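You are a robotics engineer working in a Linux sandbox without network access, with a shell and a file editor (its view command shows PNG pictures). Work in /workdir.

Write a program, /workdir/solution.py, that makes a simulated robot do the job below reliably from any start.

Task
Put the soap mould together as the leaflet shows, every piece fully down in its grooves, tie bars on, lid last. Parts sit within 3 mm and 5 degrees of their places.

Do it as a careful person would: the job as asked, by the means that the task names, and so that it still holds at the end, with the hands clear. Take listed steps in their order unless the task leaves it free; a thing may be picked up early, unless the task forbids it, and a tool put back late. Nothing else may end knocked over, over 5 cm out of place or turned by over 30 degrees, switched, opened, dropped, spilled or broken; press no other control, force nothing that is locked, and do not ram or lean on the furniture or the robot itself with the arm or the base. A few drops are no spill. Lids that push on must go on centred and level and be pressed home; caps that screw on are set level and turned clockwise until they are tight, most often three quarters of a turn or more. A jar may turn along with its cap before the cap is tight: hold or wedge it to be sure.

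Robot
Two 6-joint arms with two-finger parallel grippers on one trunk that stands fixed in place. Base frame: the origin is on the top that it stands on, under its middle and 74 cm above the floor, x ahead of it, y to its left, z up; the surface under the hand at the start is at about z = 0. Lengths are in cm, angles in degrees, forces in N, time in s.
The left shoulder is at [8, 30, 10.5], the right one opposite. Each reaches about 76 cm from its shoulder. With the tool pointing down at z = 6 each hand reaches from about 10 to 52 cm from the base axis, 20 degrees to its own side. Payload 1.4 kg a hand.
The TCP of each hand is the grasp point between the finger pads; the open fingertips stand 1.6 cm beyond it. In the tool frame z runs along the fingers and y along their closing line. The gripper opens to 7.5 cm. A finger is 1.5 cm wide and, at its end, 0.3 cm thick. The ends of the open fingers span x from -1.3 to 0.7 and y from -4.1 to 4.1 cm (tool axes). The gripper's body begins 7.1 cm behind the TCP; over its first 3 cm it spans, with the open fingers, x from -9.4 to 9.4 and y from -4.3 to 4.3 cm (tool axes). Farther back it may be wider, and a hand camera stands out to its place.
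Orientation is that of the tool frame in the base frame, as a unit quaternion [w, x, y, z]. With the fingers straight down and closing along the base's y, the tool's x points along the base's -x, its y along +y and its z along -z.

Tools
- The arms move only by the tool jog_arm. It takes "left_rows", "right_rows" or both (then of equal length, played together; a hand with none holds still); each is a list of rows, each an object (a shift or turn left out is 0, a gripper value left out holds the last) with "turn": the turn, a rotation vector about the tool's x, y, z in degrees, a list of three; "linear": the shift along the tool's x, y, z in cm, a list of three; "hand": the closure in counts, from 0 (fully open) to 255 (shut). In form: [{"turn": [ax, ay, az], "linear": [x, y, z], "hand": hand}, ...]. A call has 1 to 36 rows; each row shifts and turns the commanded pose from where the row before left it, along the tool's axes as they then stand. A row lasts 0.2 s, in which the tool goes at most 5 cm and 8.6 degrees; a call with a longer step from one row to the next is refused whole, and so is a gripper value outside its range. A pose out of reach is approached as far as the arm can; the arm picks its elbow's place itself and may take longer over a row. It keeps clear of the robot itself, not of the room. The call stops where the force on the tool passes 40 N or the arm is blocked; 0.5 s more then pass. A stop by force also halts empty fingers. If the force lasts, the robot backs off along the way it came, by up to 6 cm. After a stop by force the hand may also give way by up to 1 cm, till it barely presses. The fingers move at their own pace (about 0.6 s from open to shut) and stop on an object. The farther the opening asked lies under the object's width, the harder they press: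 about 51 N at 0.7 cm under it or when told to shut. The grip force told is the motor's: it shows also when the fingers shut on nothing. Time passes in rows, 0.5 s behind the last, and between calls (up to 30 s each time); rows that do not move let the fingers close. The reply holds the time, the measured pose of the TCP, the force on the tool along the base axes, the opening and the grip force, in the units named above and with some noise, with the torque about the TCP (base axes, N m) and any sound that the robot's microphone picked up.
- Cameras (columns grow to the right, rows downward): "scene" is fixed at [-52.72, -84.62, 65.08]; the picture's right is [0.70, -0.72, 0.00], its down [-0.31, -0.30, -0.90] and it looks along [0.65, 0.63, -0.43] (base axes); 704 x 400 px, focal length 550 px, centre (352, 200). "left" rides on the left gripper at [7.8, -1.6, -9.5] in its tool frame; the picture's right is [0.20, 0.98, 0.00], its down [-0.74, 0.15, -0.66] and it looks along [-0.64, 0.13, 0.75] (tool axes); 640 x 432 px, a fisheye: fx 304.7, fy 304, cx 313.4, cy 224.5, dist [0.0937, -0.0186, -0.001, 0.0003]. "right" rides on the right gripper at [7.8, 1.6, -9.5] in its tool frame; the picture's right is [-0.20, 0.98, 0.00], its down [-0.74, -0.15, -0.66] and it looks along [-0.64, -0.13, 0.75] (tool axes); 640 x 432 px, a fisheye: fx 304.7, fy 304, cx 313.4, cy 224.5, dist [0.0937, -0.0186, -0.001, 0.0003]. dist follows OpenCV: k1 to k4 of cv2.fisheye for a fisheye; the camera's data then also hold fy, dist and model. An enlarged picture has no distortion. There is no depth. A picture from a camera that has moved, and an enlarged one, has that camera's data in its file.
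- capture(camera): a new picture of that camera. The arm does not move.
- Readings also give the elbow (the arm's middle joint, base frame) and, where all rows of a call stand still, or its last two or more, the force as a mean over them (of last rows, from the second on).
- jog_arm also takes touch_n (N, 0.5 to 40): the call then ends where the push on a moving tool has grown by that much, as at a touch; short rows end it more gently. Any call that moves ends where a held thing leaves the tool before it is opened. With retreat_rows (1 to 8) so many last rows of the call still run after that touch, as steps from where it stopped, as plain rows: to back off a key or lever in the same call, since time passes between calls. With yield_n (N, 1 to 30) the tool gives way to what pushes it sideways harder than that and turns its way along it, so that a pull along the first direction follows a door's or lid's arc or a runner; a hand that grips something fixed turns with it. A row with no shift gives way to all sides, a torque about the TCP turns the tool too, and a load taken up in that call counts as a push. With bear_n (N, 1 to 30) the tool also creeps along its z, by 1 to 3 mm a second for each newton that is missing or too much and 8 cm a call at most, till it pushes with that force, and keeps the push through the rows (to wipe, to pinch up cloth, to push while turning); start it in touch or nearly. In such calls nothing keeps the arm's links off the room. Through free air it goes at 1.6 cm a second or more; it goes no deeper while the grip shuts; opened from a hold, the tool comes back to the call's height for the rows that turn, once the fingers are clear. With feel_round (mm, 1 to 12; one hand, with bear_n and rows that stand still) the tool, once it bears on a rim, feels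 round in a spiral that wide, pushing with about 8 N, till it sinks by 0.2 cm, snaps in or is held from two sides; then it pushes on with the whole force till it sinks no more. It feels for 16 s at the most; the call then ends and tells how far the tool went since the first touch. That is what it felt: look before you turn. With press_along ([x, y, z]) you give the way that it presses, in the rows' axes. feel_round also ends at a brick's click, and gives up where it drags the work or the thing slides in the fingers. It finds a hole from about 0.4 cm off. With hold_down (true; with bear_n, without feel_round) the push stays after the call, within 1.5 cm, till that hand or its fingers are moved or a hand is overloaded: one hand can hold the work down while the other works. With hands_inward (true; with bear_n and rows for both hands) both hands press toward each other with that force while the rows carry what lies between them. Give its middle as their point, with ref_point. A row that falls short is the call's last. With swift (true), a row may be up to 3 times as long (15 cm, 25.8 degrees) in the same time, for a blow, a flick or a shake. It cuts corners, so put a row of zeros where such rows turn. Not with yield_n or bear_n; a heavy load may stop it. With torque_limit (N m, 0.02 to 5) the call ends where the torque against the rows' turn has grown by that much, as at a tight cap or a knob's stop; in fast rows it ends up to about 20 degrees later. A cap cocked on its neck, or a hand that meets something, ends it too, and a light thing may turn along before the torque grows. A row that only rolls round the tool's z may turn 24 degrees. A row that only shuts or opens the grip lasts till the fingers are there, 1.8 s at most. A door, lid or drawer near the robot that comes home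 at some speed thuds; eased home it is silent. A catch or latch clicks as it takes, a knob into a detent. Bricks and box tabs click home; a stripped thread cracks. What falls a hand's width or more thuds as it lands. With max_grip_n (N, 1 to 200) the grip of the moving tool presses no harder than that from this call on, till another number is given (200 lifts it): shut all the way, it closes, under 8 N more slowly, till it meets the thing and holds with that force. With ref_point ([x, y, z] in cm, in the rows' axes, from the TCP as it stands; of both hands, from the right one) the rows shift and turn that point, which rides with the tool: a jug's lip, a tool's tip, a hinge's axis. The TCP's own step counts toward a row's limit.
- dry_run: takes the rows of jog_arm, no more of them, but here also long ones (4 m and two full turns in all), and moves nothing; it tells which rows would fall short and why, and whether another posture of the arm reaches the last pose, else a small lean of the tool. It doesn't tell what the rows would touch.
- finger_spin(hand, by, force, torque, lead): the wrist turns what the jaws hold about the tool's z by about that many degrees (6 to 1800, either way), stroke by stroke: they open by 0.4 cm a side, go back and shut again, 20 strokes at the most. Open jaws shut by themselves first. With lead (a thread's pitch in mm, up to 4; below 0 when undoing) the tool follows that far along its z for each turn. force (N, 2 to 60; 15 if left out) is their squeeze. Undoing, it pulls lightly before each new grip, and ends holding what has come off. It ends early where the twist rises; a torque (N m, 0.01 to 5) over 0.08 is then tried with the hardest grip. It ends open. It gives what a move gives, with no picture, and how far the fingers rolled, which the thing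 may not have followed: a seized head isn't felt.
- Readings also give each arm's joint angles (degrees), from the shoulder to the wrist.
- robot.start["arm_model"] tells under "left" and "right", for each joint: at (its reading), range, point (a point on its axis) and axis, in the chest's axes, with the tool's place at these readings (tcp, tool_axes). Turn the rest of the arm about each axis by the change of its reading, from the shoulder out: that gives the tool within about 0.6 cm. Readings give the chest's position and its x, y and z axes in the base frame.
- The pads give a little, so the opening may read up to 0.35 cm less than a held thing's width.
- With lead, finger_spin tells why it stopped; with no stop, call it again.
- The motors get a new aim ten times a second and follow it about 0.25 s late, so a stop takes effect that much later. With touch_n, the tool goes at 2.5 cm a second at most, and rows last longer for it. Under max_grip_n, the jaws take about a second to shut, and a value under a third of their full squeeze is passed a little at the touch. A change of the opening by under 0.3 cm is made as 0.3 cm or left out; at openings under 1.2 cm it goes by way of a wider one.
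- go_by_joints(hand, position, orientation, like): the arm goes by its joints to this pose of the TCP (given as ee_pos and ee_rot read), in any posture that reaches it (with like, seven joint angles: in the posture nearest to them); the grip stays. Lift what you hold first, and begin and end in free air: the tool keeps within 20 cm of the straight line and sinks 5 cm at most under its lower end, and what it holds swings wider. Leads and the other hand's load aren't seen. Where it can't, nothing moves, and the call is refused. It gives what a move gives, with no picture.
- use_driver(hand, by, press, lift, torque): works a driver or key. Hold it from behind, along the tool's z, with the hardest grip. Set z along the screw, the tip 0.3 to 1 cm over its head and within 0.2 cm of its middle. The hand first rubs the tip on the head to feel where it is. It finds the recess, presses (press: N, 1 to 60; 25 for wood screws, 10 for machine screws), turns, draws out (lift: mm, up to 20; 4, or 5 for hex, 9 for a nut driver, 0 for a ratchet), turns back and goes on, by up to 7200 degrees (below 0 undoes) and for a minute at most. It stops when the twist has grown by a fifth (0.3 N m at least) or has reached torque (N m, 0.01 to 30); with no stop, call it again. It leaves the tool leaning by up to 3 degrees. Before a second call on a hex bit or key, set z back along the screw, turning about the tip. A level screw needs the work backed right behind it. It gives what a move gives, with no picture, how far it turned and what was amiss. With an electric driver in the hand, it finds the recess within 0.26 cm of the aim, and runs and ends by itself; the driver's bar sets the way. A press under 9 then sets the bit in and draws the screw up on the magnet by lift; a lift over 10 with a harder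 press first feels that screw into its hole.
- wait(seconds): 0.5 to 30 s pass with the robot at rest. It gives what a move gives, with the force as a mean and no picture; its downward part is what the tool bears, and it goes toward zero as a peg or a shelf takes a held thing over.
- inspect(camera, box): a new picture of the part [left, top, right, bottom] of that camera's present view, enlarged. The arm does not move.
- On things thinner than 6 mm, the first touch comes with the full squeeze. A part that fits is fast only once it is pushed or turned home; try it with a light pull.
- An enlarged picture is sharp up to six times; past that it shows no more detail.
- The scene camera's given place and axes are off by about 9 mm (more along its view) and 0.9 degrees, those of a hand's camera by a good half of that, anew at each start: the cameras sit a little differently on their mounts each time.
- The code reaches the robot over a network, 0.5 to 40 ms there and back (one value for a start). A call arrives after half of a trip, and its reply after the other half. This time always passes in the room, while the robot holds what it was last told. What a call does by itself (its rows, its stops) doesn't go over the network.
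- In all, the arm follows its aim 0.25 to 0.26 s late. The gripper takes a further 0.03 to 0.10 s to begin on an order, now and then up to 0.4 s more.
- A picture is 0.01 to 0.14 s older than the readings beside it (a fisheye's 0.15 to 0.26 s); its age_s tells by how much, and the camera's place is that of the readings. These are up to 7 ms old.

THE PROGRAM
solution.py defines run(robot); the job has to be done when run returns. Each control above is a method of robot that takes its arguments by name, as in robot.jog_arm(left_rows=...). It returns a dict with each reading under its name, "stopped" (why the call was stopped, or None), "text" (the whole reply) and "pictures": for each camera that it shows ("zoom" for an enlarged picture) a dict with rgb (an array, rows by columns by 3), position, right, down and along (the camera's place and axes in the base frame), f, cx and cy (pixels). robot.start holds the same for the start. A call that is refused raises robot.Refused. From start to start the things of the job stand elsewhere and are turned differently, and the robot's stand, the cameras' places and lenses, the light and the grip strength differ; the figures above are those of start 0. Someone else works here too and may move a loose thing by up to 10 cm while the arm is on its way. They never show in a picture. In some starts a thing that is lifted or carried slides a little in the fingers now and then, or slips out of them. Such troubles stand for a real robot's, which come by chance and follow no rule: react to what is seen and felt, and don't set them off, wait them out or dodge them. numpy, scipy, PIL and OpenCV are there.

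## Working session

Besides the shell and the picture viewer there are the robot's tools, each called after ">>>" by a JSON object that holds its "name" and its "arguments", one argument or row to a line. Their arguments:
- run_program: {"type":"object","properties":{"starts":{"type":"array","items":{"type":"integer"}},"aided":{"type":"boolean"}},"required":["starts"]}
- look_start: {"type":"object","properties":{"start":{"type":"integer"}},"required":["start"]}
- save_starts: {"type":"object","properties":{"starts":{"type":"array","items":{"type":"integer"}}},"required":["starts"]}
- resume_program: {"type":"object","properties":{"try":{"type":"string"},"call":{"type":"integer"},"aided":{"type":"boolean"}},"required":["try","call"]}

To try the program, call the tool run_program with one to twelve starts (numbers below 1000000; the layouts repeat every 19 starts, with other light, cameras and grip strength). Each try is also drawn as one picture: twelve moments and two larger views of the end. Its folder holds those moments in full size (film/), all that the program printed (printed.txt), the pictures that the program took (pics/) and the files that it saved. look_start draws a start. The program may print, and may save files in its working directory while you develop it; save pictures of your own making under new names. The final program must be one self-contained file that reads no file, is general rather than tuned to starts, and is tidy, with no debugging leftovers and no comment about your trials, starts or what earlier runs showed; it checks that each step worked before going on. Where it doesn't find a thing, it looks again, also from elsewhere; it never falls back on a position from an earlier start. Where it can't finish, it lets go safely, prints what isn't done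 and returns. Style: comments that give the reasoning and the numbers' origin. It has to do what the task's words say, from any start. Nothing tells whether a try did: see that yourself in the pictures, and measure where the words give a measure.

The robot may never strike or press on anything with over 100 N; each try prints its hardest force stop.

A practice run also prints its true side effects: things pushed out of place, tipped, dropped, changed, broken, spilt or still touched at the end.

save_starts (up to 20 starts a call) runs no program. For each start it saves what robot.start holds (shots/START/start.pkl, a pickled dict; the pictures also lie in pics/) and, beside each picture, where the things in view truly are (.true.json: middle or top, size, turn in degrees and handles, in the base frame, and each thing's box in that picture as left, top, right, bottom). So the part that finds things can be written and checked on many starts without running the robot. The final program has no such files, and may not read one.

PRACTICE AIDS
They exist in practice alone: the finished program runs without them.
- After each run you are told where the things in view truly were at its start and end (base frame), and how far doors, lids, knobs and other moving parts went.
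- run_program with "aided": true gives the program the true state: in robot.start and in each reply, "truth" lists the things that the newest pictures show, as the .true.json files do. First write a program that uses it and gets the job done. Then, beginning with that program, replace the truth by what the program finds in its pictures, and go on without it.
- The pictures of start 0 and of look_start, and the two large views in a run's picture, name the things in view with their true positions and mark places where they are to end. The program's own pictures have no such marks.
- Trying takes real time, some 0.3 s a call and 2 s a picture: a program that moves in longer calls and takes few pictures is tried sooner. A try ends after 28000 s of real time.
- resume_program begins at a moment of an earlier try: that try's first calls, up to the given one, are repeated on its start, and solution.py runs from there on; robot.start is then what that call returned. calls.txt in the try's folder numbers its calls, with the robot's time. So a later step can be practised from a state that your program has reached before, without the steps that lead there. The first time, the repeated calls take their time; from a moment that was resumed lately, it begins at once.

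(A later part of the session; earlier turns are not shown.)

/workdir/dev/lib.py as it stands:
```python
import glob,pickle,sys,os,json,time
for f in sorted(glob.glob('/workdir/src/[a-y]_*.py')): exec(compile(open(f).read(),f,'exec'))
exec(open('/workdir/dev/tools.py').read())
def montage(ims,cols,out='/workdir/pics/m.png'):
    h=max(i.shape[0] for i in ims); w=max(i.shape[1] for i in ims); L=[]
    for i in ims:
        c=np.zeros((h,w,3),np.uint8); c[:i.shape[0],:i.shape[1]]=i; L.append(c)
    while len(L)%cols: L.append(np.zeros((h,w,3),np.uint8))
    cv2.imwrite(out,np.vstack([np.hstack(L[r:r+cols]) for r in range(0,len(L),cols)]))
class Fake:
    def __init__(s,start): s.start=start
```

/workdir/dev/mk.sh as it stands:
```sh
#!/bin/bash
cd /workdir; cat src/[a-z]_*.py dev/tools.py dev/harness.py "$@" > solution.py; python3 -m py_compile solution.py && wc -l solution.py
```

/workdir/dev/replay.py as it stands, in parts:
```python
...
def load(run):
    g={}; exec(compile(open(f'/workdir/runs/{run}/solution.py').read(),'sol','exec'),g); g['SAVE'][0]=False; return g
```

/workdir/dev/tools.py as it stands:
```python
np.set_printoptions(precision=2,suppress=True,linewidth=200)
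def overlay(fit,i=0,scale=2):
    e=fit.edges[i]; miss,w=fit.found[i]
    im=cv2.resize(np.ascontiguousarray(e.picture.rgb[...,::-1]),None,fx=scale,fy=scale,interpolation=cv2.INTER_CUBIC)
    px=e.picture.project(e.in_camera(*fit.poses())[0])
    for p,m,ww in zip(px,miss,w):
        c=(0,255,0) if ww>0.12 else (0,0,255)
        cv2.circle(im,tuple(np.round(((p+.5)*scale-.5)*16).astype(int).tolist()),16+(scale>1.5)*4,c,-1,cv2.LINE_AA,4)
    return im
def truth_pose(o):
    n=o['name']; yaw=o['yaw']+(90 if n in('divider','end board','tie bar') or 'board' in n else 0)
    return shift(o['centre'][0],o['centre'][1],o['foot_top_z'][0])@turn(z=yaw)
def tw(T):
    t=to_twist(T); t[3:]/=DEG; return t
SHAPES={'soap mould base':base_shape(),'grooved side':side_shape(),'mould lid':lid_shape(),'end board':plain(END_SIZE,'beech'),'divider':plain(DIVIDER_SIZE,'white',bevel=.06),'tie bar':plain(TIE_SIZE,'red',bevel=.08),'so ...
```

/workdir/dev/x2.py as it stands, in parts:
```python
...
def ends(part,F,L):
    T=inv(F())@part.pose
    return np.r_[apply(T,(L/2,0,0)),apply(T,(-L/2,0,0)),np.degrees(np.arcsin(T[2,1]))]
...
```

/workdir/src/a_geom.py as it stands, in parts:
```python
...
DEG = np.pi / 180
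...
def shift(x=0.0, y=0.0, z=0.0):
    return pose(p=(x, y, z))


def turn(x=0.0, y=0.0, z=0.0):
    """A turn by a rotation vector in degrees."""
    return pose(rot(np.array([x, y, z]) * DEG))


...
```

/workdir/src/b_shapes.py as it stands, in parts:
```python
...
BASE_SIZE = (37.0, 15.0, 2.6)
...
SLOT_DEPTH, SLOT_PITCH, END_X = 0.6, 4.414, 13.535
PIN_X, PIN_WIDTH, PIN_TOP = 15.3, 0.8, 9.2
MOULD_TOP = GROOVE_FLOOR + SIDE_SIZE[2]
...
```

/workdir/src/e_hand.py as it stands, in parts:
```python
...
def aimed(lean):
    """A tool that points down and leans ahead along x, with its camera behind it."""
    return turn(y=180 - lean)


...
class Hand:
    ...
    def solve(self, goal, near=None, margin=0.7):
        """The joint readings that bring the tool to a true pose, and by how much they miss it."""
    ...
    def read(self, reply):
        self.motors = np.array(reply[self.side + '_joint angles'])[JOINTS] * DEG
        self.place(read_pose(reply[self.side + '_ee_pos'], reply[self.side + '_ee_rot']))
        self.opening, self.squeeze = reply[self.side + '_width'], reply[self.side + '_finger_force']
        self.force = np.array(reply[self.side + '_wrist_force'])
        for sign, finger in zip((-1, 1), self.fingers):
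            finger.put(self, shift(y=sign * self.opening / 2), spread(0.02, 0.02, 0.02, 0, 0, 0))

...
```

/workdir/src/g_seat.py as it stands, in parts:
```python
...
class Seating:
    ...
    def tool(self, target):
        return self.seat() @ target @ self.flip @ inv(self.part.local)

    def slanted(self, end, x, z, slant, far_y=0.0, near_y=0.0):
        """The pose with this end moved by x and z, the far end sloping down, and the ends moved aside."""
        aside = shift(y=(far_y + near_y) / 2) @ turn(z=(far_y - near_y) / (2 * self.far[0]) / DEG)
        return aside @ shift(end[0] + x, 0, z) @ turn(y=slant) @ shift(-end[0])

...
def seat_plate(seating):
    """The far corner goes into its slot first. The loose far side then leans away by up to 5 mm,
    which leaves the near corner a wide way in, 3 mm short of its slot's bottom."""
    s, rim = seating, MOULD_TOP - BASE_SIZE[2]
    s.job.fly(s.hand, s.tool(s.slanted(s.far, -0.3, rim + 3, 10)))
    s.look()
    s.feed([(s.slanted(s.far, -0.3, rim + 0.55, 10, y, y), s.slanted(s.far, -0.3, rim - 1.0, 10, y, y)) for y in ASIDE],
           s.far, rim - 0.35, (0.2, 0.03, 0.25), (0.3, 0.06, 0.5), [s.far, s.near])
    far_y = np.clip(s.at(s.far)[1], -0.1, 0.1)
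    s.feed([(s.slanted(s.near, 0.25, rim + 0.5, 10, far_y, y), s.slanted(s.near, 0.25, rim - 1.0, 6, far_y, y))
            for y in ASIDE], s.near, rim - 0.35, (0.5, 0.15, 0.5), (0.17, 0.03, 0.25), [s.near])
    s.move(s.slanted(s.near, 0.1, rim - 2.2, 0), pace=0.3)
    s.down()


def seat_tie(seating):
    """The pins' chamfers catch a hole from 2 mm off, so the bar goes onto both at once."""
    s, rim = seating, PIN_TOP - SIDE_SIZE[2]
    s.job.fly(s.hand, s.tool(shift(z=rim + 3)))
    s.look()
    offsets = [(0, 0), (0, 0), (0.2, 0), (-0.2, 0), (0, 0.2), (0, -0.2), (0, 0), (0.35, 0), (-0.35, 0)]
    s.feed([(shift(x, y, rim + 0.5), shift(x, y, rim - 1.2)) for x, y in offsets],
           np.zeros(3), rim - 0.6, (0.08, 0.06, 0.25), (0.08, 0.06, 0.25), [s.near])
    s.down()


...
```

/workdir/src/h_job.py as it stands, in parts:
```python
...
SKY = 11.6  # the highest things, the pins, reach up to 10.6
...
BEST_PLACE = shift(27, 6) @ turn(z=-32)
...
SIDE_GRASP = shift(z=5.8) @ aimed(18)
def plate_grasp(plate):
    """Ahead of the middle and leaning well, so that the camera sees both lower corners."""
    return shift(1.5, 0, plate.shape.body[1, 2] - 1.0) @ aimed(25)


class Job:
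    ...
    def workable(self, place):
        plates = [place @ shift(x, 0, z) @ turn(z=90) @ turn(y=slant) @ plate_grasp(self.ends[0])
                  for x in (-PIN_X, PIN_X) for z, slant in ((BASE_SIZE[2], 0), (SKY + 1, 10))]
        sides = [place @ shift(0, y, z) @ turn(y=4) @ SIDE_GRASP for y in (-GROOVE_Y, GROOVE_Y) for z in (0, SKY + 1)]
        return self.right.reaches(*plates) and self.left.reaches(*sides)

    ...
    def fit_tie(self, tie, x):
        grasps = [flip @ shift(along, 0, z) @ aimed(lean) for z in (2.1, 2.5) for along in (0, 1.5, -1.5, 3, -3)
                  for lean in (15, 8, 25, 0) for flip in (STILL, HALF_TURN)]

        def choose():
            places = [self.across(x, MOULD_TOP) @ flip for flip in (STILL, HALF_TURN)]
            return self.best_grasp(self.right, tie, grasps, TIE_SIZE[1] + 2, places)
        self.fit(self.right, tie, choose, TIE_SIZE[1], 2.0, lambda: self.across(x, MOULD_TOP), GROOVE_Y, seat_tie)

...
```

```bash
cd /workdir/dev; cat ../runs/012_start22/note.txt | head -24 | cut -c1-170; cat > rch.py <<'E'
from lib import *
st=pickle.load(open('../shots/0/start.pkl','rb')); J=Job(Fake(st))
for place in (BEST_PLACE,shift(30,6)@turn(z=-10),shift(24,0)@turn(z=-50)):
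  for x in(-PIN_X,PIN_X):
    for z,sl in((2.6,0),(9,10),(SKY+1,10),(SKY,0)):
        q,m=J.right.solve(place@shift(x,0,z)@turn(z=90)@turn(y=sl)@plate_grasp(J.ends[0]),margin=3); print('R',x,z,sl,(q/DEG).round(),round(m,2))
  for y in(-5,5):
    for z in(0,SKY+1):
        q,m=J.left.solve(place@shift(0,y,z)@turn(y=4)@SIDE_GRASP,margin=3); print('L',y,z,(q/DEG).round(),round(m,2))
  break
E
python3 rch.py
```

```text
===== finding the parts 0
     look 3 left 0.00 0 inn [0. 0. 0. 0. 0. 0.] chi 0.0 
  discover 3 base True [26.6  6.5  0. ] -33 [-0.  0.  1.]
     look 5 left 0.91 35 inn [-0.04 -0.04 -0.04 -0.18  0.22  0.26] chi 0.6 
  discover 5 stand True [42.37 42.05  0.  ] 5 [0. 0. 1.]
  discover 5 lid True [41.38 35.89  1.18] -5 [ 0.03 -0.03  1.  ]
     look 8 right 0.81 373 inn [ 0.62 -0.32 -0.66  0.03  0.09 -1.33] chi 4.4 
     look 10 right 0.85 150 inn [-0.91  0.23  0.26 -0.56  1.01  0.14] chi 3.0 
  discover 10 rack True [ 35.45 -27.04   0.  ] -1 [-0. -0.  1.]
     look 11 right 0.91 430 inn [-0.04 -0.04 -0.03 -0.04 -0.01  0.04] chi 1.6 
  discover 11 tie bar True [ 25.17 -38.84   1.41] -50 [-0.18  0.08  0.98]
  discover 11 tie bar False
     look 13 right 0.90 330 inn [-0.1  -0.1  -0.07 -0.1   0.15  0.12] chi 3.1 
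  discover 13 tie bar True [ 41.28 -36.74   1.13] -31 [ 0.01 -0.01  1.  ]
  placed []
===== placing the base 13
  placed []
Traceback (most recent call last):
  File "solution.py", line 1556, in run
    try: _run(ROB[0])
         ~~~~^^^^^^^^
  File "solution.py", line 1468, in run
    step()
    ~~~~^^
R -15.3 2.6 0 [80. 30. 78. 48. 99. 20.] 0.0
R -15.3 9 10 [79. 48. 32. 85. 95. 20.] 0.17
R -15.3 12.6 10 [79. 44. 33. 85. 95. 20.] 1.63
R -15.3 11.6 0 [80. 33. 52. 71. 99. 20.] 0.0
R 15.3 2.6 0 [ 39.  28.  81.  47.  82. -18.] 0.0
R 15.3 9 10 [ 40.  45.  38.  83.  85. -17.] 0.0
R 15.3 12.6 10 [ 40.  43.  35.  85.  85. -17.] 1.27
R 15.3 11.6 0 [ 39.  30.  57.  69.  82. -18.] 0.0
L -5 0 [ 57.  13. 104.  50.  96.  24.] 0.0
L -5 12.6 [57. 14. 75. 79. 96. 24.] 0.0
L 5 0 [ 40.   7. 111.  47.  92.   8.] 0.0
L 5 12.6 [40.  7. 83. 76. 92.  8.] 0.0
```

```bash
cd /workdir/dev; cat > rch.py <<'E'
from lib import *
st=pickle.load(open('../shots/0/start.pkl','rb')); J=Job(Fake(st))
for place in (BEST_PLACE,shift(27,9)@turn(z=-30)):
  for lean,e in((30,1),(33,.5)):
    out=[]
    for z,sl in((2.6,0),(9.9,9),(11.5,9),(SKY,0)):
        q,m=J.right.solve(place@shift(-END_X,0,z)@turn(z=90)@turn(y=sl)@shift(e,0,5)@aimed(lean),margin=1); out.append('%s %.1f'%((q/DEG).round()[1:4],m))
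    print(lean,out)
  for lean in(15,20,25):
    print('tie',lean,[(J.right.solve(place@shift(-PIN_X,0,z)@turn(z=90)@shift(0,0,2.1)@aimed(lean),margin=1)[0]/DEG).round()[3] for z in(8.5,11,13.4)])
E
python3 rch.py
```

```text
30 ['[23. 89. 39.] 0.0', '[35. 53. 72.] 0.0', '[37. 46. 77.] 0.0', '[24. 68. 60.] 0.0']
33 ['[20. 95. 34.] 0.0', '[30. 61. 66.] 0.0', '[31. 56. 70.] 0.0', '[20. 75. 54.] 0.0']
tie 15 [np.float64(70.0), np.float64(77.0), np.float64(85.0)]
tie 20 [np.float64(62.0), np.float64(68.0), np.float64(75.0)]
tie 25 [np.float64(54.0), np.float64(60.0), np.float64(66.0)]
30 ['[29. 81. 41.] 0.0', '[45. 35. 79.] 0.0', '[52. 19. 87.] 0.1', '[31. 58. 63.] 0.0']
33 ['[25. 87. 36.] 0.0', '[38. 49. 70.] 0.0', '[40. 41. 76.] 0.0', '[26. 66. 56.] 0.0']
tie 15 [np.float64(76.0), np.float64(86.0), np.float64(87.0)]
tie 20 [np.float64(66.0), np.float64(73.0), np.float64(81.0)]
tie 25 [np.float64(57.0), np.float64(63.0), np.float64(70.0)]
```

```bash
cd /workdir; python3 - <<'E'
p='src/h_job.py'; s=open(p).read()
s=s.replace('''    """Ahead of the middle and leaning well, so that the camera sees both lower corners."""
    return shift(1.5, 0, plate.shape.body[1, 2] - 1.0) @ aimed(25)''','''    """Leaning well, so that the camera sees both lower corners and the wrist reaches over the mould."""
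    return shift(z=plate.shape.body[1, 2] - 1.0) @ aimed(33)''')
s=s.replace("for x in (-PIN_X, PIN_X) for z, slant in ((BASE_SIZE[2], 0), (SKY + 1, 10))]","for x in (-PIN_X, PIN_X) for z, slant in ((BASE_SIZE[2], 0), (MOULD_TOP + 2, 10), (SKY, 0))]")
s=s.replace("for lean in (15, 8, 25, 0)","for lean in (22, 15, 30, 8)")
open(p,'w').write(s)
p='src/g_seat.py'; s=open(p).read()
s=s.replace("s.tool(s.slanted(s.far, -0.3, rim + 3, 10))","s.tool(shift(z=rim + 3))")
open(p,'w').write(s)
E
dev/mk.sh
```

```text
1558 solution.py
```

>>> {"name": "run_program", "arguments": {
  "starts": [22],
  "aided": true
}}

```text
start 22: the program ran to its end; ended at 397 s after 389 calls; force stops 0; side effects: mould end0 is still touched; picture: runs/013_start22/film.png
truly, at the start (base frame, cm): soap mould base middle [25.8, 6.7, 1.3], turned -31.0 degrees; grooved side middle [39.3, 54.1, 6.0], turned 8.0 degrees; grooved side middle [40.1, 48.6, 6.0], turned -172.0 degrees; mould lid middle [40.3, 37.6, 3.4], turned -1.0 degrees; end board middle [50.0, -20.7, 4.4], turned 1.0 degrees; end board middle [45.4, -20.8, 4.4], turned 1.0 degrees; divider middle [40.8, -20.9, 4.2], turned 1.0 degrees; divider middle [36.2, -21.0, 4.2], turned 1.0 degrees; divider middle [31.6, -21.1, 4.2], turned 1.0 degrees; divider middle [27.0, -21.2, 4.2], turned 1.0 degrees; divider middle [22.4, -21.3, 4.2], turned 1.0 degrees; tie bar middle [26.2, -38.3, 2.0], turned 41.0 degrees; tie bar middle [42.1, -35.5, 2.2], turned -120.0 degrees; soap mould dividers board middle [36.1, -26.0, 1.5], turned -89.0 degrees; soap mould sides board middle [40.7, 44.2, 1.5], turned -82.0 degrees; leaflet middle [64.5, 7.0, 13.3], turned -90.0 degrees
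truly, at the end (base frame, cm): soap mould base middle [25.8, 6.9, 1.3], turned -31.0 degrees; grooved side middle [36.5, 18.5, 1.5], turned -40.0 degrees; grooved side middle [23.3, 2.6, 5.8], turned 149.0 degrees; mould lid middle [40.3, 37.6, 3.4], turned -1.0 degrees; end board middle [39.0, 1.8, 14.5], turned -29.0 degrees; end board middle [14.9, 14.7, 5.6], turned -31.0 degrees; divider middle [40.8, -20.9, 4.2], turned 1.0 degrees; divider middle [36.2, -21.0, 4.2], turned 1.0 degrees; divider middle [31.6, -21.1, 4.2], turned 1.0 degrees; divider middle [27.0, -21.2, 4.2], turned 1.0 degrees; divider middle [22.4, -21.3, 4.2], turned 1.0 degrees; tie bar middle [26.2, -38.3, 2.0], turned 41.0 degrees; tie bar middle [42.1, -35.5, 2.2], turned -120.0 degrees; leaflet middle [64.5, 7.0, 13.3], turned -90.0 degrees; soap mould sides board middle [40.7, 44.2, 1.5], turned -82.0 degrees; soap mould dividers board middle [36.1, -26.0, 1.5], turned -89.0 degrees
SLID 113 end board [-0.8   0.04  0.2  -1.28  0.91 -0.65]
SLID 226 end board [ 1.61  0.01  0.51  0.46 -9.32  1.6 ]
Trying again: the end board sticks before it is down
SLID 344 end board [-2.32  0.09 -0.39  1.73 12.16 -5.11]
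Trying again: the end board sticks before it is down
SLID 348 end board [ 0.35  0.2   0.27  0.56 -3.31  1.64]
Trying again: the end board sticks before it is down
389              np.ptp(plate.shape.body[:, 1]), 1.8, lambda: self.across(x, BASE_SIZE[2]), END_SIZE[0] / 2, seat_plate)
             ^^^^^^^^^^^^^^^^^^^^^^^^^^^^^^^^^^^^^^^^^^^^^^^^^^^^^^^^^^^^^^^^^^^^^^^^^^^^^^^^^^^^^^^^^^^^^^^^^^^^^^^
  File "solution.py", line 1417, in fit
    raise Trouble(f'the {part.name} could not be put in')
<run_path>.Trouble: the end board could not be put in

B(26,6,-32) s1 s1 e1/1 e2/1/1/1/1/1
```

```bash
cd /workdir; wc -l src/*.py dev/*.py; cat src/a_geom.py src/b_shapes.py
```

```text
   101 src/a_geom.py
   160 src/b_shapes.py
   161 src/c_vision.py
   172 src/d_world.py
   286 src/e_hand.py
    98 src/f_find.py
   123 src/g_seat.py
   363 src/h_job.py
     4 src/z_run.py
    18 dev/back.py
    35 dev/base0.py
    11 dev/calib.py
    34 dev/calib2.py
    23 dev/cam.py
    21 dev/col.py
    22 dev/col2.py
    39 dev/dims.py
    36 dev/dims2.py
    33 dev/drag.py
    13 dev/e1.py
    24 dev/e2.py
    11 dev/e3.py
    45 dev/e4.py
    32 dev/e5.py
    41 dev/fing.py
    19 dev/gather.py
    75 dev/harness.py
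    24 dev/held.py
     8 dev/held2.py
    41 dev/kin.py
    34 dev/lag.py
    11 dev/lib.py
    21 dev/pins.py
    54 dev/planes.py
    10 dev/rch.py
    20 dev/reach.py
     8 dev/reach2.py
    26 dev/replay.py
    23 dev/stub.py
    19 dev/t1.py
     7 dev/t2.py
    26 dev/t3.py
    30 dev/tf.py
     9 dev/tf2.py
    29 dev/tf3.py
    15 dev/tools.py
    22 dev/views.py
    34 dev/x1.py
    46 dev/x2.py
    69 dev/x3.py
    11 dev/x4.py
  2597 total
import cv2
import numpy as np
from scipy.linalg import block_diag


# ---------------------------------------------------------------- rigid motions
# A pose is a 4 x 4 matrix in cm. A twist is (shift in cm, rotation vector in radians).

DEG = np.pi / 180
UP = np.array([0.0, 0.0, 1.0])


def unit(v):
    v = np.asarray(v, float)
    return v / np.maximum(np.linalg.norm(v, axis=-1, keepdims=True), 1e-12)


def rot(vector):
    return cv2.Rodrigues(np.asarray(vector, float).reshape(3))[0]


def rotvec(R):
    v = np.array([R[2, 1] - R[1, 2], R[0, 2] - R[2, 0], R[1, 0] - R[0, 1]]) / 2
    sine, cosine = np.linalg.norm(v), (np.trace(R) - 1) / 2
    if cosine < -0.99:
        return cv2.Rodrigues(np.ascontiguousarray(R))[0].ravel()
    return v * np.arctan2(sine, cosine) / max(sine, 1e-12)


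def nearest_rotation(M):
    u, _, vt = np.linalg.svd(np.asarray(M, float))
    return u @ vt


def pose(R=np.eye(3), p=(0, 0, 0)):
    T = np.eye(4)
    T[:3, :3], T[:3, 3] = R, p
    return T


def shift(x=0.0, y=0.0, z=0.0):
    return pose(p=(x, y, z))


def turn(x=0.0, y=0.0, z=0.0):
    """A turn by a rotation vector in degrees."""
    return pose(rot(np.array([x, y, z]) * DEG))


def inv(T):
    return pose(T[:3, :3].T, -T[:3, :3].T @ T[:3, 3])


def apply(T, points):
    return np.asarray(points, float) @ T[:3, :3].T + T[:3, 3]


def from_twist(t):
    return pose(rot(t[3:]), t[:3])


def to_twist(T):
    return np.r_[T[:3, 3], rotvec(T[:3, :3])]


def carry(T):
    """Converts a twist in the axes of T into a twist in the axes that T is given in."""
    R = T[:3, :3]
    return np.block([[R, np.cross(T[:3, 3], R.T).T], [np.zeros((3, 3)), R]])


def blend(A, B, share):
    """The pose on the straight way from A to B."""
    return pose(A[:3, :3] @ rot(share * rotvec(A[:3, :3].T @ B[:3, :3])),
                A[:3, 3] + share * (B[:3, 3] - A[:3, 3]))


def gap(A, B):
    """Distance (cm) and angle (degrees) between two poses."""
    t = to_twist(inv(A) @ B)
    return np.linalg.norm(t[:3]), np.linalg.norm(t[3:]) / DEG


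def heading(T):
    return np.arctan2(T[1, 0], T[0, 0]) / DEG


def upright(T):
    """The level pose on the table below T, with its heading."""
    return shift(*T[:2, 3]) @ turn(z=heading(T))


def wrap(angle, period=360.0):
    return (angle + period / 2) % period - period / 2


def spread(x, y, z, about_x, about_y, about_z):
    """Standard deviations of a twist, given in cm and degrees."""
    return np.array([x, y, z, about_x * DEG, about_y * DEG, about_z * DEG])


# ---------------------------------------------------------------- the parts
# Sizes in cm, measured on enlarged pictures of the kit. Every part has its origin in the middle
# of its underside, x along its length, y through its thickness and z up.

BASE_SIZE = (37.0, 15.0, 2.6)
SIDE_SIZE = (33.0, 1.4, 7.3)
END_SIZE = (9.6, 1.0, 6.0)
DIVIDER_SIZE = (9.6, 0.4, 5.45)
TIE_SIZE = (12.8, 2.2, 1.5)
LID_SIZE = (27.8, 11.3, 1.0)
PLAY = 0.1  # every groove and slot is this much wider and longer than its part
GROOVE_Y, GROOVE_FLOOR = 4.95, 1.2
SLOT_DEPTH, SLOT_PITCH, END_X = 0.6, 4.414, 13.535
PIN_X, PIN_WIDTH, PIN_TOP = 15.3, 0.8, 9.2
MOULD_TOP = GROOVE_FLOOR + SIDE_SIZE[2]
KNOB_WIDTH, KNOB_TOP = 2.7, 4.0
BOARD_TOP, HOLDER_TOP = 1.4, 3.0  # the two blue boards, and the wooden holders on them

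# Colours of upward faces as the hand cameras show them; only their differences are used.
PAINT = dict(table=(128, 118, 103), beech=(142, 110, 76), pine=(170, 147, 105), white=(208, 210, 212),
             red=(165, 77, 76), blue=(73, 98, 117), walnut=(87, 65, 51), grip=(58, 58, 58))
WALL, NOOK = -0.35, -1.0  # log brightness of an upright face, and of a face inside a groove


def taper(low, high, z, paint, nooks=()):
    """A piece between two rectangles (x limits, y limits) at the heights z. nooks names its
    faces inside grooves: 0 to 5 for -x, +x, -y, +y, -z, +z."""
    corners = [[[(sorted(r[0])[i], sorted(r[1])[j], h) for r, h in zip((low, high), z)]
                for j in (0, 1)] for i in (0, 1)]
    shade = np.array([WALL, WALL, WALL, WALL, NOOK, 0.0]) * (paint != 'grip')
    shade[list(nooks)] = NOOK
    return np.array(corners, float), np.log(PAINT[paint]) + shade[:, None]


def block(x, y, z, paint, nooks=()):
    return taper((x, y), (x, y), z, paint, nooks)


def around(middle, width):
    return middle - width / 2, middle + width / 2


class Shape:
    """A part as a union of six-faced pieces, with points along its outer edges. Round details
    are given as rough pieces (lumps), which hide things but have no edges to fit."""

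    def __init__(self, pieces, lumps=(), bevel=0.03):
        corners = np.array([p[0] for p in [*pieces, *lumps]])
        self.tones = np.array([p[1] for p in [*pieces, *lumps]])
        self.solid, self.bevel = len(pieces), bevel
        self.bounds = np.array([corners.reshape(-1, 3).min(0), corners.reshape(-1, 3).max(0)])
        body = corners[:max(self.solid, 1)].reshape(-1, 3)  # the bounds without the lumps
        self.body = np.array([body.min(0), body.max(0)])
        faces = np.concatenate([np.moveaxis(corners, 1 + axis, 1) for axis in range(3)], 1)
        middles = faces.mean((2, 3))
        self.normals = unit(np.cross(faces[:, :, 1, 1] - faces[:, :, 0, 0], faces[:, :, 1, 0] - faces[:, :, 0, 1]))
        self.normals *= np.sign((self.normals * (middles - middles.mean(1, keepdims=True))).sum(2, keepdims=True))
        self.offsets = (self.normals * middles).sum(2)
        planes = np.rint(200 * np.dstack([self.normals, self.offsets])).astype(int).reshape(-1, 4)
        self.planes = np.unique(planes, axis=0, return_inverse=True)[1].reshape(-1, 6)

        rows = [np.zeros((0, 13))]
        for piece, normals in zip(corners[:self.solid], self.normals):
            for a, b, c in ((0, 1, 2), (1, 2, 0), (2, 0, 1)):
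                for i, j in ((0, 0), (0, 1), (1, 0), (1, 1)):
                    start, end = piece.transpose(a, b, c, 3)[:, i, j]
                    along, n1, n2 = unit(end - start), normals[2 * b + i], normals[2 * c + j]
                    p = start + np.arange(0.08, np.linalg.norm(end - start) - 0.079, 0.08)[:, None] * along
                    # A piece's edge is an edge of the part where its three other quadrants are empty.
                    p = p[np.all([self.distance(p + 0.01 * d, self.solid) > 0 for d in (n1 + n2, n1 - n2, n2 - n1)], 0)]
                    rows.append(np.c_[p, np.tile(np.r_[along, n1, n2, len(rows)], (len(p), 1))])
        rows = np.vstack(rows)
        self.points, self.along, self.face1, self.face2 = (rows[:, k:k + 3] for k in (0, 3, 6, 9))
        self.edge = rows[:, 12].astype(int)
        self.short = np.bincount(self.edge)[self.edge] < 16

    def distance(self, points, pieces=None):
        """How far points lie outside the part at least; below 0 inside."""
        return (np.tensordot(points, self.normals[:pieces], (1, 2)) - self.offsets[:pieces]).max(2).min(1)

    def cast(self, origin, rays):
        """For rays from one point: the distance to the part, the piece and the face that they meet."""
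        reach = np.full(len(rays), np.inf)
        piece, face = np.zeros(len(rays), int), np.zeros(len(rays), int)
        t = (self.bounds - origin)[:, None] / np.where(rays == 0, 1e-12, rays)
        near = np.flatnonzero(np.maximum(t.min(0).max(1), 0) <= t.max(0).min(1))
        if len(near):
            rate = np.tensordot(self.normals.swapaxes(0, 1), rays[near], (2, 1))
            t = (self.offsets - self.normals @ origin).T[:, :, None] / np.where(rate == 0, 1e-12, rate)
            enter, leave = np.where(rate < 0, t, -np.inf), np.where(rate < 0, np.inf, t).min(0)
            first = enter.max(0)
            first[(first > leave) | (first < 0)] = np.inf
            k, n = first.argmin(0), np.arange(len(near))
            reach[near], piece[near], face[near] = first[k, n], k, enter[:, k, n].argmax(0)
        return reach, piece, face


def plain(size, paint, lumps=(), bevel=0.03):
    return Shape([block(around(0, size[0]), around(0, size[1]), (0, size[2]), paint)], lumps, bevel)


def base_shape():
    length, width, height = BASE_SIZE
    rise, half = (GROOVE_FLOOR, height), (SIDE_SIZE[0] + PLAY) / 2
    inner, outer = around(GROOVE_Y, SIDE_SIZE[1] + PLAY)
    return Shape([block(around(0, length), around(0, width), (0, GROOVE_FLOOR), 'beech', [5]),
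                  block((-half, half), (-inner, inner), rise, 'beech', [2, 3]),
                  block((-half, half), (outer, width / 2), rise, 'beech', [2]),
                  block((-half, half), (-outer, -width / 2), rise, 'beech', [3]),
                  block((half, length / 2), around(0, width), rise, 'beech', [0]),
                  block((-half, -length / 2), around(0, width), rise, 'beech', [1])])


def side_shape():
    """Its slots face -y."""
    length, thick, height = SIDE_SIZE
    slots = [around(-END_X, END_SIZE[1] + PLAY),
             *[around(k * SLOT_PITCH, DIVIDER_SIZE[1] + PLAY) for k in range(-2, 3)],
             around(END_X, END_SIZE[1] + PLAY)]
    teeth = np.r_[-length / 2, np.ravel(slots), length / 2].reshape(-1, 2)
    back = SLOT_DEPTH - thick / 2
    pieces = [block(around(0, length), (back, thick / 2), (0, height), 'pine', [2])]
    pieces += [block(x, (-thick / 2, back), (0, height), 'pine', [f for f in (0, 1) if abs(x[f]) < length / 2])
               for x in teeth]
    pins = [block(around(x, PIN_WIDTH), around(0, PIN_WIDTH), (height, PIN_TOP), 'beech') for x in (-PIN_X, PIN_X)]
    return Shape(pieces, pins)


def lid_shape():
    knob = block(around(0, KNOB_WIDTH), around(0, KNOB_WIDTH), (LID_SIZE[2], KNOB_TOP), 'walnut')
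    return plain(LID_SIZE, 'pine', [knob], 0.1)


def rack_shape():
    """The board with the slotted block that the dividers and end boards stand in."""
    return Shape([block(around(0, 35), around(0, 23), (0, BOARD_TOP), 'blue'),
                  block(around(0.25, 31.5), around(5, 11.6), (BOARD_TOP, HOLDER_TOP), 'beech')], bevel=0.1)


def stand_shape():
    """The board with the two holders that the sides stand in."""
    holders = [block(around(x, 3), (2.45, 11.8), (BOARD_TOP, HOLDER_TOP), 'beech') for x in (-11.1, 11.1)]
    return Shape([block(around(0, 35), around(0, 25), (0, BOARD_TOP), 'blue'), *holders], bevel=0.1)


# Sections through a finger in the tool's axes: z, the limits in x, and the thickness.
FINGER = [(-5.0, (-5.2, 0.75), 2.34), (-1.0, (-2.5, 0.72), 0.72), (0.9, (-1.12, 0.73), 0.39), (1.6, (-0.38, 0.7), 0.28)]


def finger_shape(sign):
    """The finger on this side of y, with its pad at y = 0; the lump is its carriage."""
    pieces = [taper((a[1], (0, sign * a[2])), (b[1], (0, sign * b[2])), (a[0], b[0]), 'grip')
              for a, b in zip(FINGER, FINGER[1:])]
    return Shape(pieces, [block((-5.5, 1.0), (0, sign * 2.6), (-7.1, FINGER[0][0]), 'grip')], 0.05)


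def palm_shape():
    return Shape([], [block((-9.4, 2.5), (-6.5, 6.5), (-9.0, -6.5), 'grip')])
```

```bash
cd /workdir; cat src/c_vision.py src/d_world.py
```

```text
# ---------------------------------------------------------------- pictures and their edges

class Picture:
    """One picture with its lens."""

    def __init__(self, data):
        self.f = np.array([data['f'], data.get('fy', data['f'])])
        self.centre = np.array([data['cx'], data['cy']]) - (0.5 if 'dist' in data else 0.1)
        self.bend = np.r_[np.asarray(data['dist'])[::-1], 1.0] if data.get('model') == 'fisheye' else None
        self.rgb = np.ascontiguousarray(data['rgb'])
        self.size = np.array(self.rgb.shape[1::-1])
        self.smooth = cv2.GaussianBlur(self.rgb.astype(np.float32), (0, 0), 0.7)

    def project(self, p):
        """Pixels of points in the camera's frame."""
        if self.bend is None:
            return p[..., :2] / np.maximum(p[..., 2:], 1e-3) * self.f + self.centre
        radius = np.hypot(p[..., 0], p[..., 1]) + 1e-12
        angle = np.arctan2(radius, p[..., 2])
        angle = angle * np.polyval(self.bend, np.minimum(angle, 1.4) ** 2)
        return p[..., :2] * (angle / radius)[..., None] * self.f + self.centre

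    def rays(self, pixels):
        flat = (pixels - self.centre) / self.f
        if self.bend is None:
            return unit(np.concatenate([flat, np.ones_like(flat[..., :1])], -1))
        radius = angle = np.linalg.norm(flat, axis=-1, keepdims=True) + 1e-12
        for _ in range(6):
            angle = radius / np.polyval(self.bend, angle ** 2)
        return np.concatenate([flat / radius * np.sin(angle), np.cos(angle)], -1)

    def shows(self, pixels, border=4):
        inside = ((pixels > border) & (pixels < self.size - 1 - border)).all(-1)
        if self.bend is not None:  # the fisheye's corners are black beyond this radius
            inside &= np.linalg.norm(pixels - self.centre, axis=-1) < 345 - border
        return inside

    def colours(self, pixels):
        return cv2.remap(self.smooth, pixels.astype(np.float32), None, cv2.INTER_LINEAR,
                         borderMode=cv2.BORDER_REPLICATE)


# Brightness, and two hues that count more: shadows change the first and hardly the others.
CONTRAST = np.array([[1 / 3, 1 / 3, 1 / 3], [1.5, -1.5, 0], [0, 1.5, -1.5]])
PLANES = 1000  # more than any shape has; a surface's label is its thing's number times this, plus its plane


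def trace(things, poses, eye, rays):
    """What rays from the eye meet first: distance, the surface's label (0: table, -1: lump) and colour."""
    reach = np.where(rays[:, 2] < -1e-6, -eye[2] / np.minimum(rays[:, 2], -1e-6), 1e4)
    label, tone = np.zeros(len(rays), int), np.tile(np.log(PAINT['table']), (len(rays), 1))
    for k, (thing, where) in enumerate(zip(things, poses)):
        shape, R = thing.shape, where[:3, :3]
        t, piece, face = shape.cast((eye - where[:3, 3]) @ R, rays @ R)
        hit = t < reach
        piece, face = piece[hit], face[hit]
        reach[hit], tone[hit] = t[hit], shape.tones[piece, face]
        label[hit] = np.where(piece < shape.solid, (k + 1) * PLANES + shape.planes[piece, face], -1)
    return reach, label, tone


class Edges:
    """Points on the edges that a picture should show, with the evidence for an edge at each pixel
    along their normals. Things that are not traced only hide others."""

    def __init__(self, picture, camera, things, poses, traced, reach, spacing):
        self.picture, self.reach = picture, reach
        rows = np.vstack([np.zeros((0, 8))] + [self.outline(thing.shape, k, inv(camera) @ poses[k], spacing)
                                               for k, thing in enumerate(things) if thing in traced])
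        self.owner, self.edge, self.local = rows[:, 0].astype(int), rows[:, 1].astype(int), rows[:, 2:5]
        seen, turned = self.in_camera(camera, poses)
        self.pixel = picture.project(seen)
        tangent = unit(picture.project(seen + 0.01 * np.einsum('nij,nj->ni', turned, rows[:, 5:])) - self.pixel)
        self.normal = tangent[:, ::-1] * [1, -1]

        # Keep edges that nothing hides and that have a plain surface on either hand:
        # a neighbour within 2.5 pixels would pull the measurement aside.
        probes = self.pixel + np.array([-2.5, -0.4, 0.4, 2.5])[:, None, None] * self.normal
        rays = np.vstack([picture.rays(probes).reshape(-1, 3), unit(seen)]) @ camera[:3, :3].T
        far, label, tone = (a.reshape(5, len(seen), *a.shape[1:]) for a in trace(things, poses, camera[:3, 3], rays))
        rounding = 2 * np.array([t.shape.bevel for t in things])[self.owner] + 0.12
        self.step = (tone[3] - tone[0]) @ CONTRAST.T
        keep = far[4] > np.linalg.norm(seen, axis=1) - rounding
        keep &= (label[:4] >= 0).all(0) & (label[0] != label[3]) & (np.linalg.norm(self.step, axis=1) > 0.15)
        keep &= ((label[1:3] == label[0]) | (label[1:3] == label[3])).all(0)
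        for name in ('owner', 'edge', 'local', 'pixel', 'normal', 'step'):
            setattr(self, name, getattr(self, name)[keep])
        self.measure()

    def outline(self, shape, index, in_camera, spacing):
        """Edge points of one thing, evenly spaced in the picture."""
        sight = inv(in_camera)[:3, 3] - shape.points
        front1, front2 = (sight * shape.face1).sum(1) > 0, (sight * shape.face2).sum(1) > 0
        k = np.flatnonzero(front1 | front2)
        seen = apply(in_camera, shape.points[k])
        pixel = self.picture.project(seen)
        inside = self.picture.shows(pixel) & (seen[:, 2] > 1)
        k, pixel = k[inside], pixel[inside]
        # Short edges get their points closer together, as they alone tell where a thin part ends.
        steps = np.linalg.norm(np.diff(pixel, axis=0, prepend=pixel[:1]), axis=1)
        steps = np.minimum(steps * np.where(shape.short[k], 3, 1), spacing)
        k = k[np.diff(np.cumsum(steps) // spacing, prepend=0) > 0]
        # Edges are rounded: an outline lies where the line of sight grazes the rounding.
        corner = shape.face1[k] + shape.face2[k]
        graze = unit(np.cross(sight[k], shape.along[k]))
        graze *= np.sign((graze * corner).sum(1, keepdims=True))
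        out = np.where((front1 & front2)[k, None], unit(corner), graze)
        return np.c_[np.full(len(k), index), shape.edge[k], shape.points[k] + shape.bevel * (out - corner), shape.along[k]]

    def measure(self):
        """Scores each place along the normals by how well the colours change the expected way."""
        count, reach = len(self.pixel), self.reach
        self.score, self.peaks = np.zeros((count, 2 * reach + 1)), np.full((count, 2 * reach + 1), np.inf)
        if not count:
            return
        across = np.arange(-reach - 2, reach + 3)[:, None] * self.normal[:, None]
        tangent = (self.normal[:, ::-1] * [1, -1])[:, None]
        strip = np.mean([self.picture.colours(self.pixel[:, None] + across + s * tangent) for s in (-1.5, 0, 1.5)], 0)
        level = cv2.blur(strip, (5, 1)) + 8.0
        slope = strip[:, 2:] - strip[:, :-2]
        change = (slope / level[:, 1:-1]) @ CONTRAST.T
        size = np.linalg.norm(change, axis=2) + 1e-9
        agreement = (change * unit(self.step)[:, None]).sum(2) / size
        strength = size * np.clip(agreement + 0.3, 0, 1)
        self.score = (strength ** 2 / (strength ** 2 + 0.12 ** 2))[:, 1:-1]
        # The edge's place is where the plain (not the relative) change peaks: that has no bias to the dark.
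        plain_size = np.linalg.norm((slope / level.mean(1, keepdims=True)) @ CONTRAST.T, axis=2)
        before, here, after = plain_size[:, :-2], plain_size[:, 1:-1], plain_size[:, 2:]
        peak = (here > before) & (here >= after) & (self.score > 0.15)
        fraction = 0.5 * (after - before) / np.maximum(2 * here - before - after, 1e-9)
        # Blur spreads light into the dark: an edge shows 0.22 pixels aside for each factor e of contrast.
        light = np.log(strip.mean(2) + 5.0)
        glare = 0.22 * (light[:, :-4] - light[:, 4:])
        self.peaks = np.where(peak, np.arange(-reach, reach + 1) + fraction - glare, np.inf)

    def in_camera(self, camera, poses):
        """The points in the camera's frame, and the rotations of their things into it."""
        T = (inv(camera) @ np.array(poses))[self.owner]
        return np.einsum('nij,nj->ni', T[:, :3, :3], self.local) + T[:, :3, 3], T[:, :3, :3]

    def offsets(self, camera, poses):
        """How far the points have moved along their normals, and the slope of that by the twists
        of the camera and of each thing."""
        seen, turned = self.in_camera(camera, poses)
        pixel = self.picture.project(seen)
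        slope = np.stack([((self.picture.project(seen + 1e-4 * e) - pixel) * self.normal).sum(1)
                          for e in np.eye(3)], 1) / 1e-4
        by_twist = np.zeros((len(seen), len(poses) + 1, 6))
        by_twist[:, 0] = -np.c_[slope, np.cross(seen, slope)]
        own = np.einsum('ni,nij->nj', slope, turned)
        by_twist[np.arange(len(seen)), self.owner + 1] = np.c_[own, np.cross(self.local, own)]
        return ((pixel - self.pixel) * self.normal).sum(1), by_twist.reshape(len(seen), 6 * len(poses) + 6)

    def match(self, moved, width):
        """Distance to the likeliest edge near each point, and that match's weight."""
        miss = self.peaks - moved[:, None]
        weight = self.score * np.maximum(0, 1 - (miss / width) ** 2) ** 2
        best, n = weight.argmax(1), np.arange(len(moved))
        return np.where(weight[n, best] > 0, miss[n, best], 0), weight[n, best]


# ---------------------------------------------------------------- what is known of the scene
# The arms truly lie degrees away from their readings, while the grooves leave half a millimetre.
# So one Kalman filter holds the errors of the arms and cameras together with the poses of all
# things, and every picture improves all of them.

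class World:
    def __init__(self):
        self.state, self.cover, self.things = np.zeros(0), np.zeros((0, 0)), []

    def reserve(self, doubt):
        """Adds unknown numbers with these standard deviations, and tells where they stand."""
        self.state = np.r_[self.state, np.zeros(len(doubt))]
        self.cover = block_diag(self.cover, np.diag(np.square(doubt)))
        return slice(len(self.state) - len(doubt), len(self.state))

    def loosen(self, at, doubt, keep=1.0):
        """Keeps this share of what is known of some numbers, and adds new doubt."""
        self.state[at] *= keep
        self.cover[at] *= keep
        self.cover[:, at] *= keep
        self.cover[at, at] += np.diag(np.square(doubt))

    def known(self):
        return [thing for thing in self.things if thing.known]

    def room(self, points, apart=()):
        """The least distance of these points from the things, but for the hands and those named."""
        return min([thing.shape.distance(apply(inv(thing.pose), points)).min() for thing in self.known()
                    if thing.paint != 'grip' and thing not in apart], default=np.inf)


class Thing:
    """A shape that lies on the table (parent None) or rides on a hand or on another thing."""

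    def __init__(self, world, name, shape=None, paint=None):
        self.world, self.name, self.shape, self.paint = world, name, shape, paint
        self.at, self.parent, self.rest = world.reserve(np.zeros(6)), None, None
        if shape is not None:
            world.things.append(self)

    def put(self, parent, local, doubt):
        """Starts afresh from this pose on the parent; doubt is in the thing's own axes."""
        self.parent, self.rest = parent, local
        self.world.loosen(self.at, doubt, keep=0)

    def loosen(self, doubt):
        self.world.loosen(self.at, doubt)

    def forget(self):
        self.put(None, None, np.zeros(6))

    @property
    def known(self):
        return self.rest is not None and (not isinstance(self.parent, Thing) or self.parent.known)

    def family(self):
        """This thing and those that ride on it."""
        return [thing for thing in self.world.things if thing is self or thing.parent is self]

    @property
    def local(self):
        return self.rest @ from_twist(self.world.state[self.at])

    @property
    def pose(self):
        return self.local if self.parent is None else self.parent.pose @ self.local

    def slope(self):
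        """How the pose's twist depends on the filter's numbers."""
        slope = np.zeros((6, len(self.world.state)))
        if self.parent is not None:
            slope = carry(inv(self.local)) @ self.parent.slope()
        slope[:, self.at] += np.eye(6)
        return slope


class Fit:
    """Changes the world's numbers till the edges of the traced things lie on those in the pictures,
    all of which one camera took from one place. It has to end with accept or with undo."""

    def __init__(self, world, camera, pictures, traced):
        self.world, self.camera, self.pictures, self.traced = world, camera, pictures, traced
        self.things, self.before = world.known(), world.state.copy()
        # The free directions, scaled so that each has a doubt of one.
        slope = np.vstack([camera.slope()] + [t.slope() * (t in traced) for t in self.things])
        sizes, axes = np.linalg.eigh(slope @ world.cover @ slope.T)
        sizes, axes = np.sqrt(sizes[sizes > 1e-10]), axes[:, sizes > 1e-10]
        self.to_twists, self.to_state = axes * sizes, world.cover @ slope.T @ axes / sizes
        self.step = np.zeros(len(sizes))

    def move(self, step):
        self.step = self.step + step
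        self.world.state = self.before + self.to_state @ self.step

    def poses(self):
        return self.camera.pose, [thing.pose for thing in self.things]

    def search(self, scale=1.0, pixels=40.0, tries=1500):
        """A wide search in the first picture: poses are drawn from the doubts (scaled, and limited
        to so many pixels each), and again round the best, while the evidence is blurred less and less."""
        camera, poses = self.poses()
        reach = 60
        edges = Edges(self.pictures[0], camera, self.things, poses, self.traced, reach, 12.0)
        if len(edges.pixel) < 10:
            return self
        slope = edges.offsets(camera, poses)[1] @ self.to_twists
        _, sizes, axes = np.linalg.svd(slope / np.sqrt(len(slope)), full_matrices=False)
        scale = np.minimum(scale, pixels / np.maximum(sizes[:9], 1e-9))
        widest = np.linalg.norm(scale * sizes[:9])
        if widest < 1.5:  # the refining reaches that far by itself
            return self
        axes = axes[:9]
        slope, start = slope @ axes.T, axes @ self.step
        random, rows = np.random.default_rng(0), np.arange(len(slope))[:, None]
        mean, cover = np.zeros(len(axes)), np.diag(scale ** 2)
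        for blur in np.geomspace(np.clip(widest / 2.5, 1.5, 10), 1.0, 8):
            offsets = np.arange(-int(2.5 * blur), int(2.5 * blur) + 1)
            padded = np.pad(edges.score, ((0, 0), (len(offsets) // 2 + 1,) * 2))
            score = np.max([padded[:, i:i + 2 * reach + 3] * np.exp(-0.5 * (o / blur) ** 2)
                            for i, o in enumerate(offsets)], 0)
            steps = mean + random.standard_normal((tries, len(mean))) @ np.linalg.cholesky(cover).T
            at = np.clip(np.rint(slope @ steps.T) + reach + 1, 0, 2 * reach + 2).astype(int)
            total = 60 * score[rows, at].mean(0) - 0.1 * np.square((steps + start) / scale).sum(1)
            best = steps[np.argsort(-total)[:tries // 20]]
            mean, cover = best.mean(0), 0.8 * np.cov(best.T) + 0.2 * cover
        self.move(mean @ axes)
        return self

    def refine(self, widths=(6.0, 3.0, 1.8)):
        """Gauss-Newton steps towards the nearest edges; far ones lose their say as the width shrinks."""
        zooms = [np.sqrt(p.f[0] / self.pictures[0].f[0]) for p in self.pictures]
        for width in widths:
            camera, poses = self.poses()
            self.edges = [Edges(p, camera, self.things, poses, self.traced, int(width * z + 3), 6.0 * z)
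                          for p, z in zip(self.pictures, zooms)]
            for _ in range(4):
                camera, poses = self.poses()
                self.information, pull, self.found = np.eye(len(self.step)), -self.step, []
                for edges, zoom in zip(self.edges, zooms):
                    moved, slope = edges.offsets(camera, poses)
                    slope = slope @ self.to_twists
                    miss, weight = edges.match(moved, width * zoom)
                    self.found.append((miss, weight))
                    # Points on one edge share its error, so a long edge counts less than its length.
                    _, group, sizes = np.unique(edges.owner * PLANES + edges.edge, return_inverse=True,
                                                return_counts=True)
                    weight = weight / (1 + sizes[group] / 8) / (0.2 * width * zoom) ** 2
                    self.information += slope.T @ (weight[:, None] * slope)
                    pull = pull + slope.T @ (weight * miss)
                self.move(np.linalg.solve(self.information, pull))
        return self

    def support(self, *things):
        """The share of these things' expected edge points that was found, and how many were expected."""
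        wanted = [k for k, thing in enumerate(self.things) if not things or thing in things]
        weights = np.concatenate([w[np.isin(e.owner, wanted)] for e, (_, w) in zip(self.edges, self.found)])
        return ((weights > 0.12).mean() if len(weights) else 0.0), len(weights)

    def confirms(self, *things):
        """Whether the pictures show enough of these things where they are thought to be."""
        share, count = self.support(*things)
        return count >= 15 and share >= 0.55

    def accept(self):
        gain = np.eye(len(self.step)) - np.linalg.inv(self.information)
        cover = self.world.cover - self.to_state @ gain @ self.to_state.T
        self.world.cover = (cover + cover.T) / 2

    def undo(self):
        self.world.state = self.before.copy()
```

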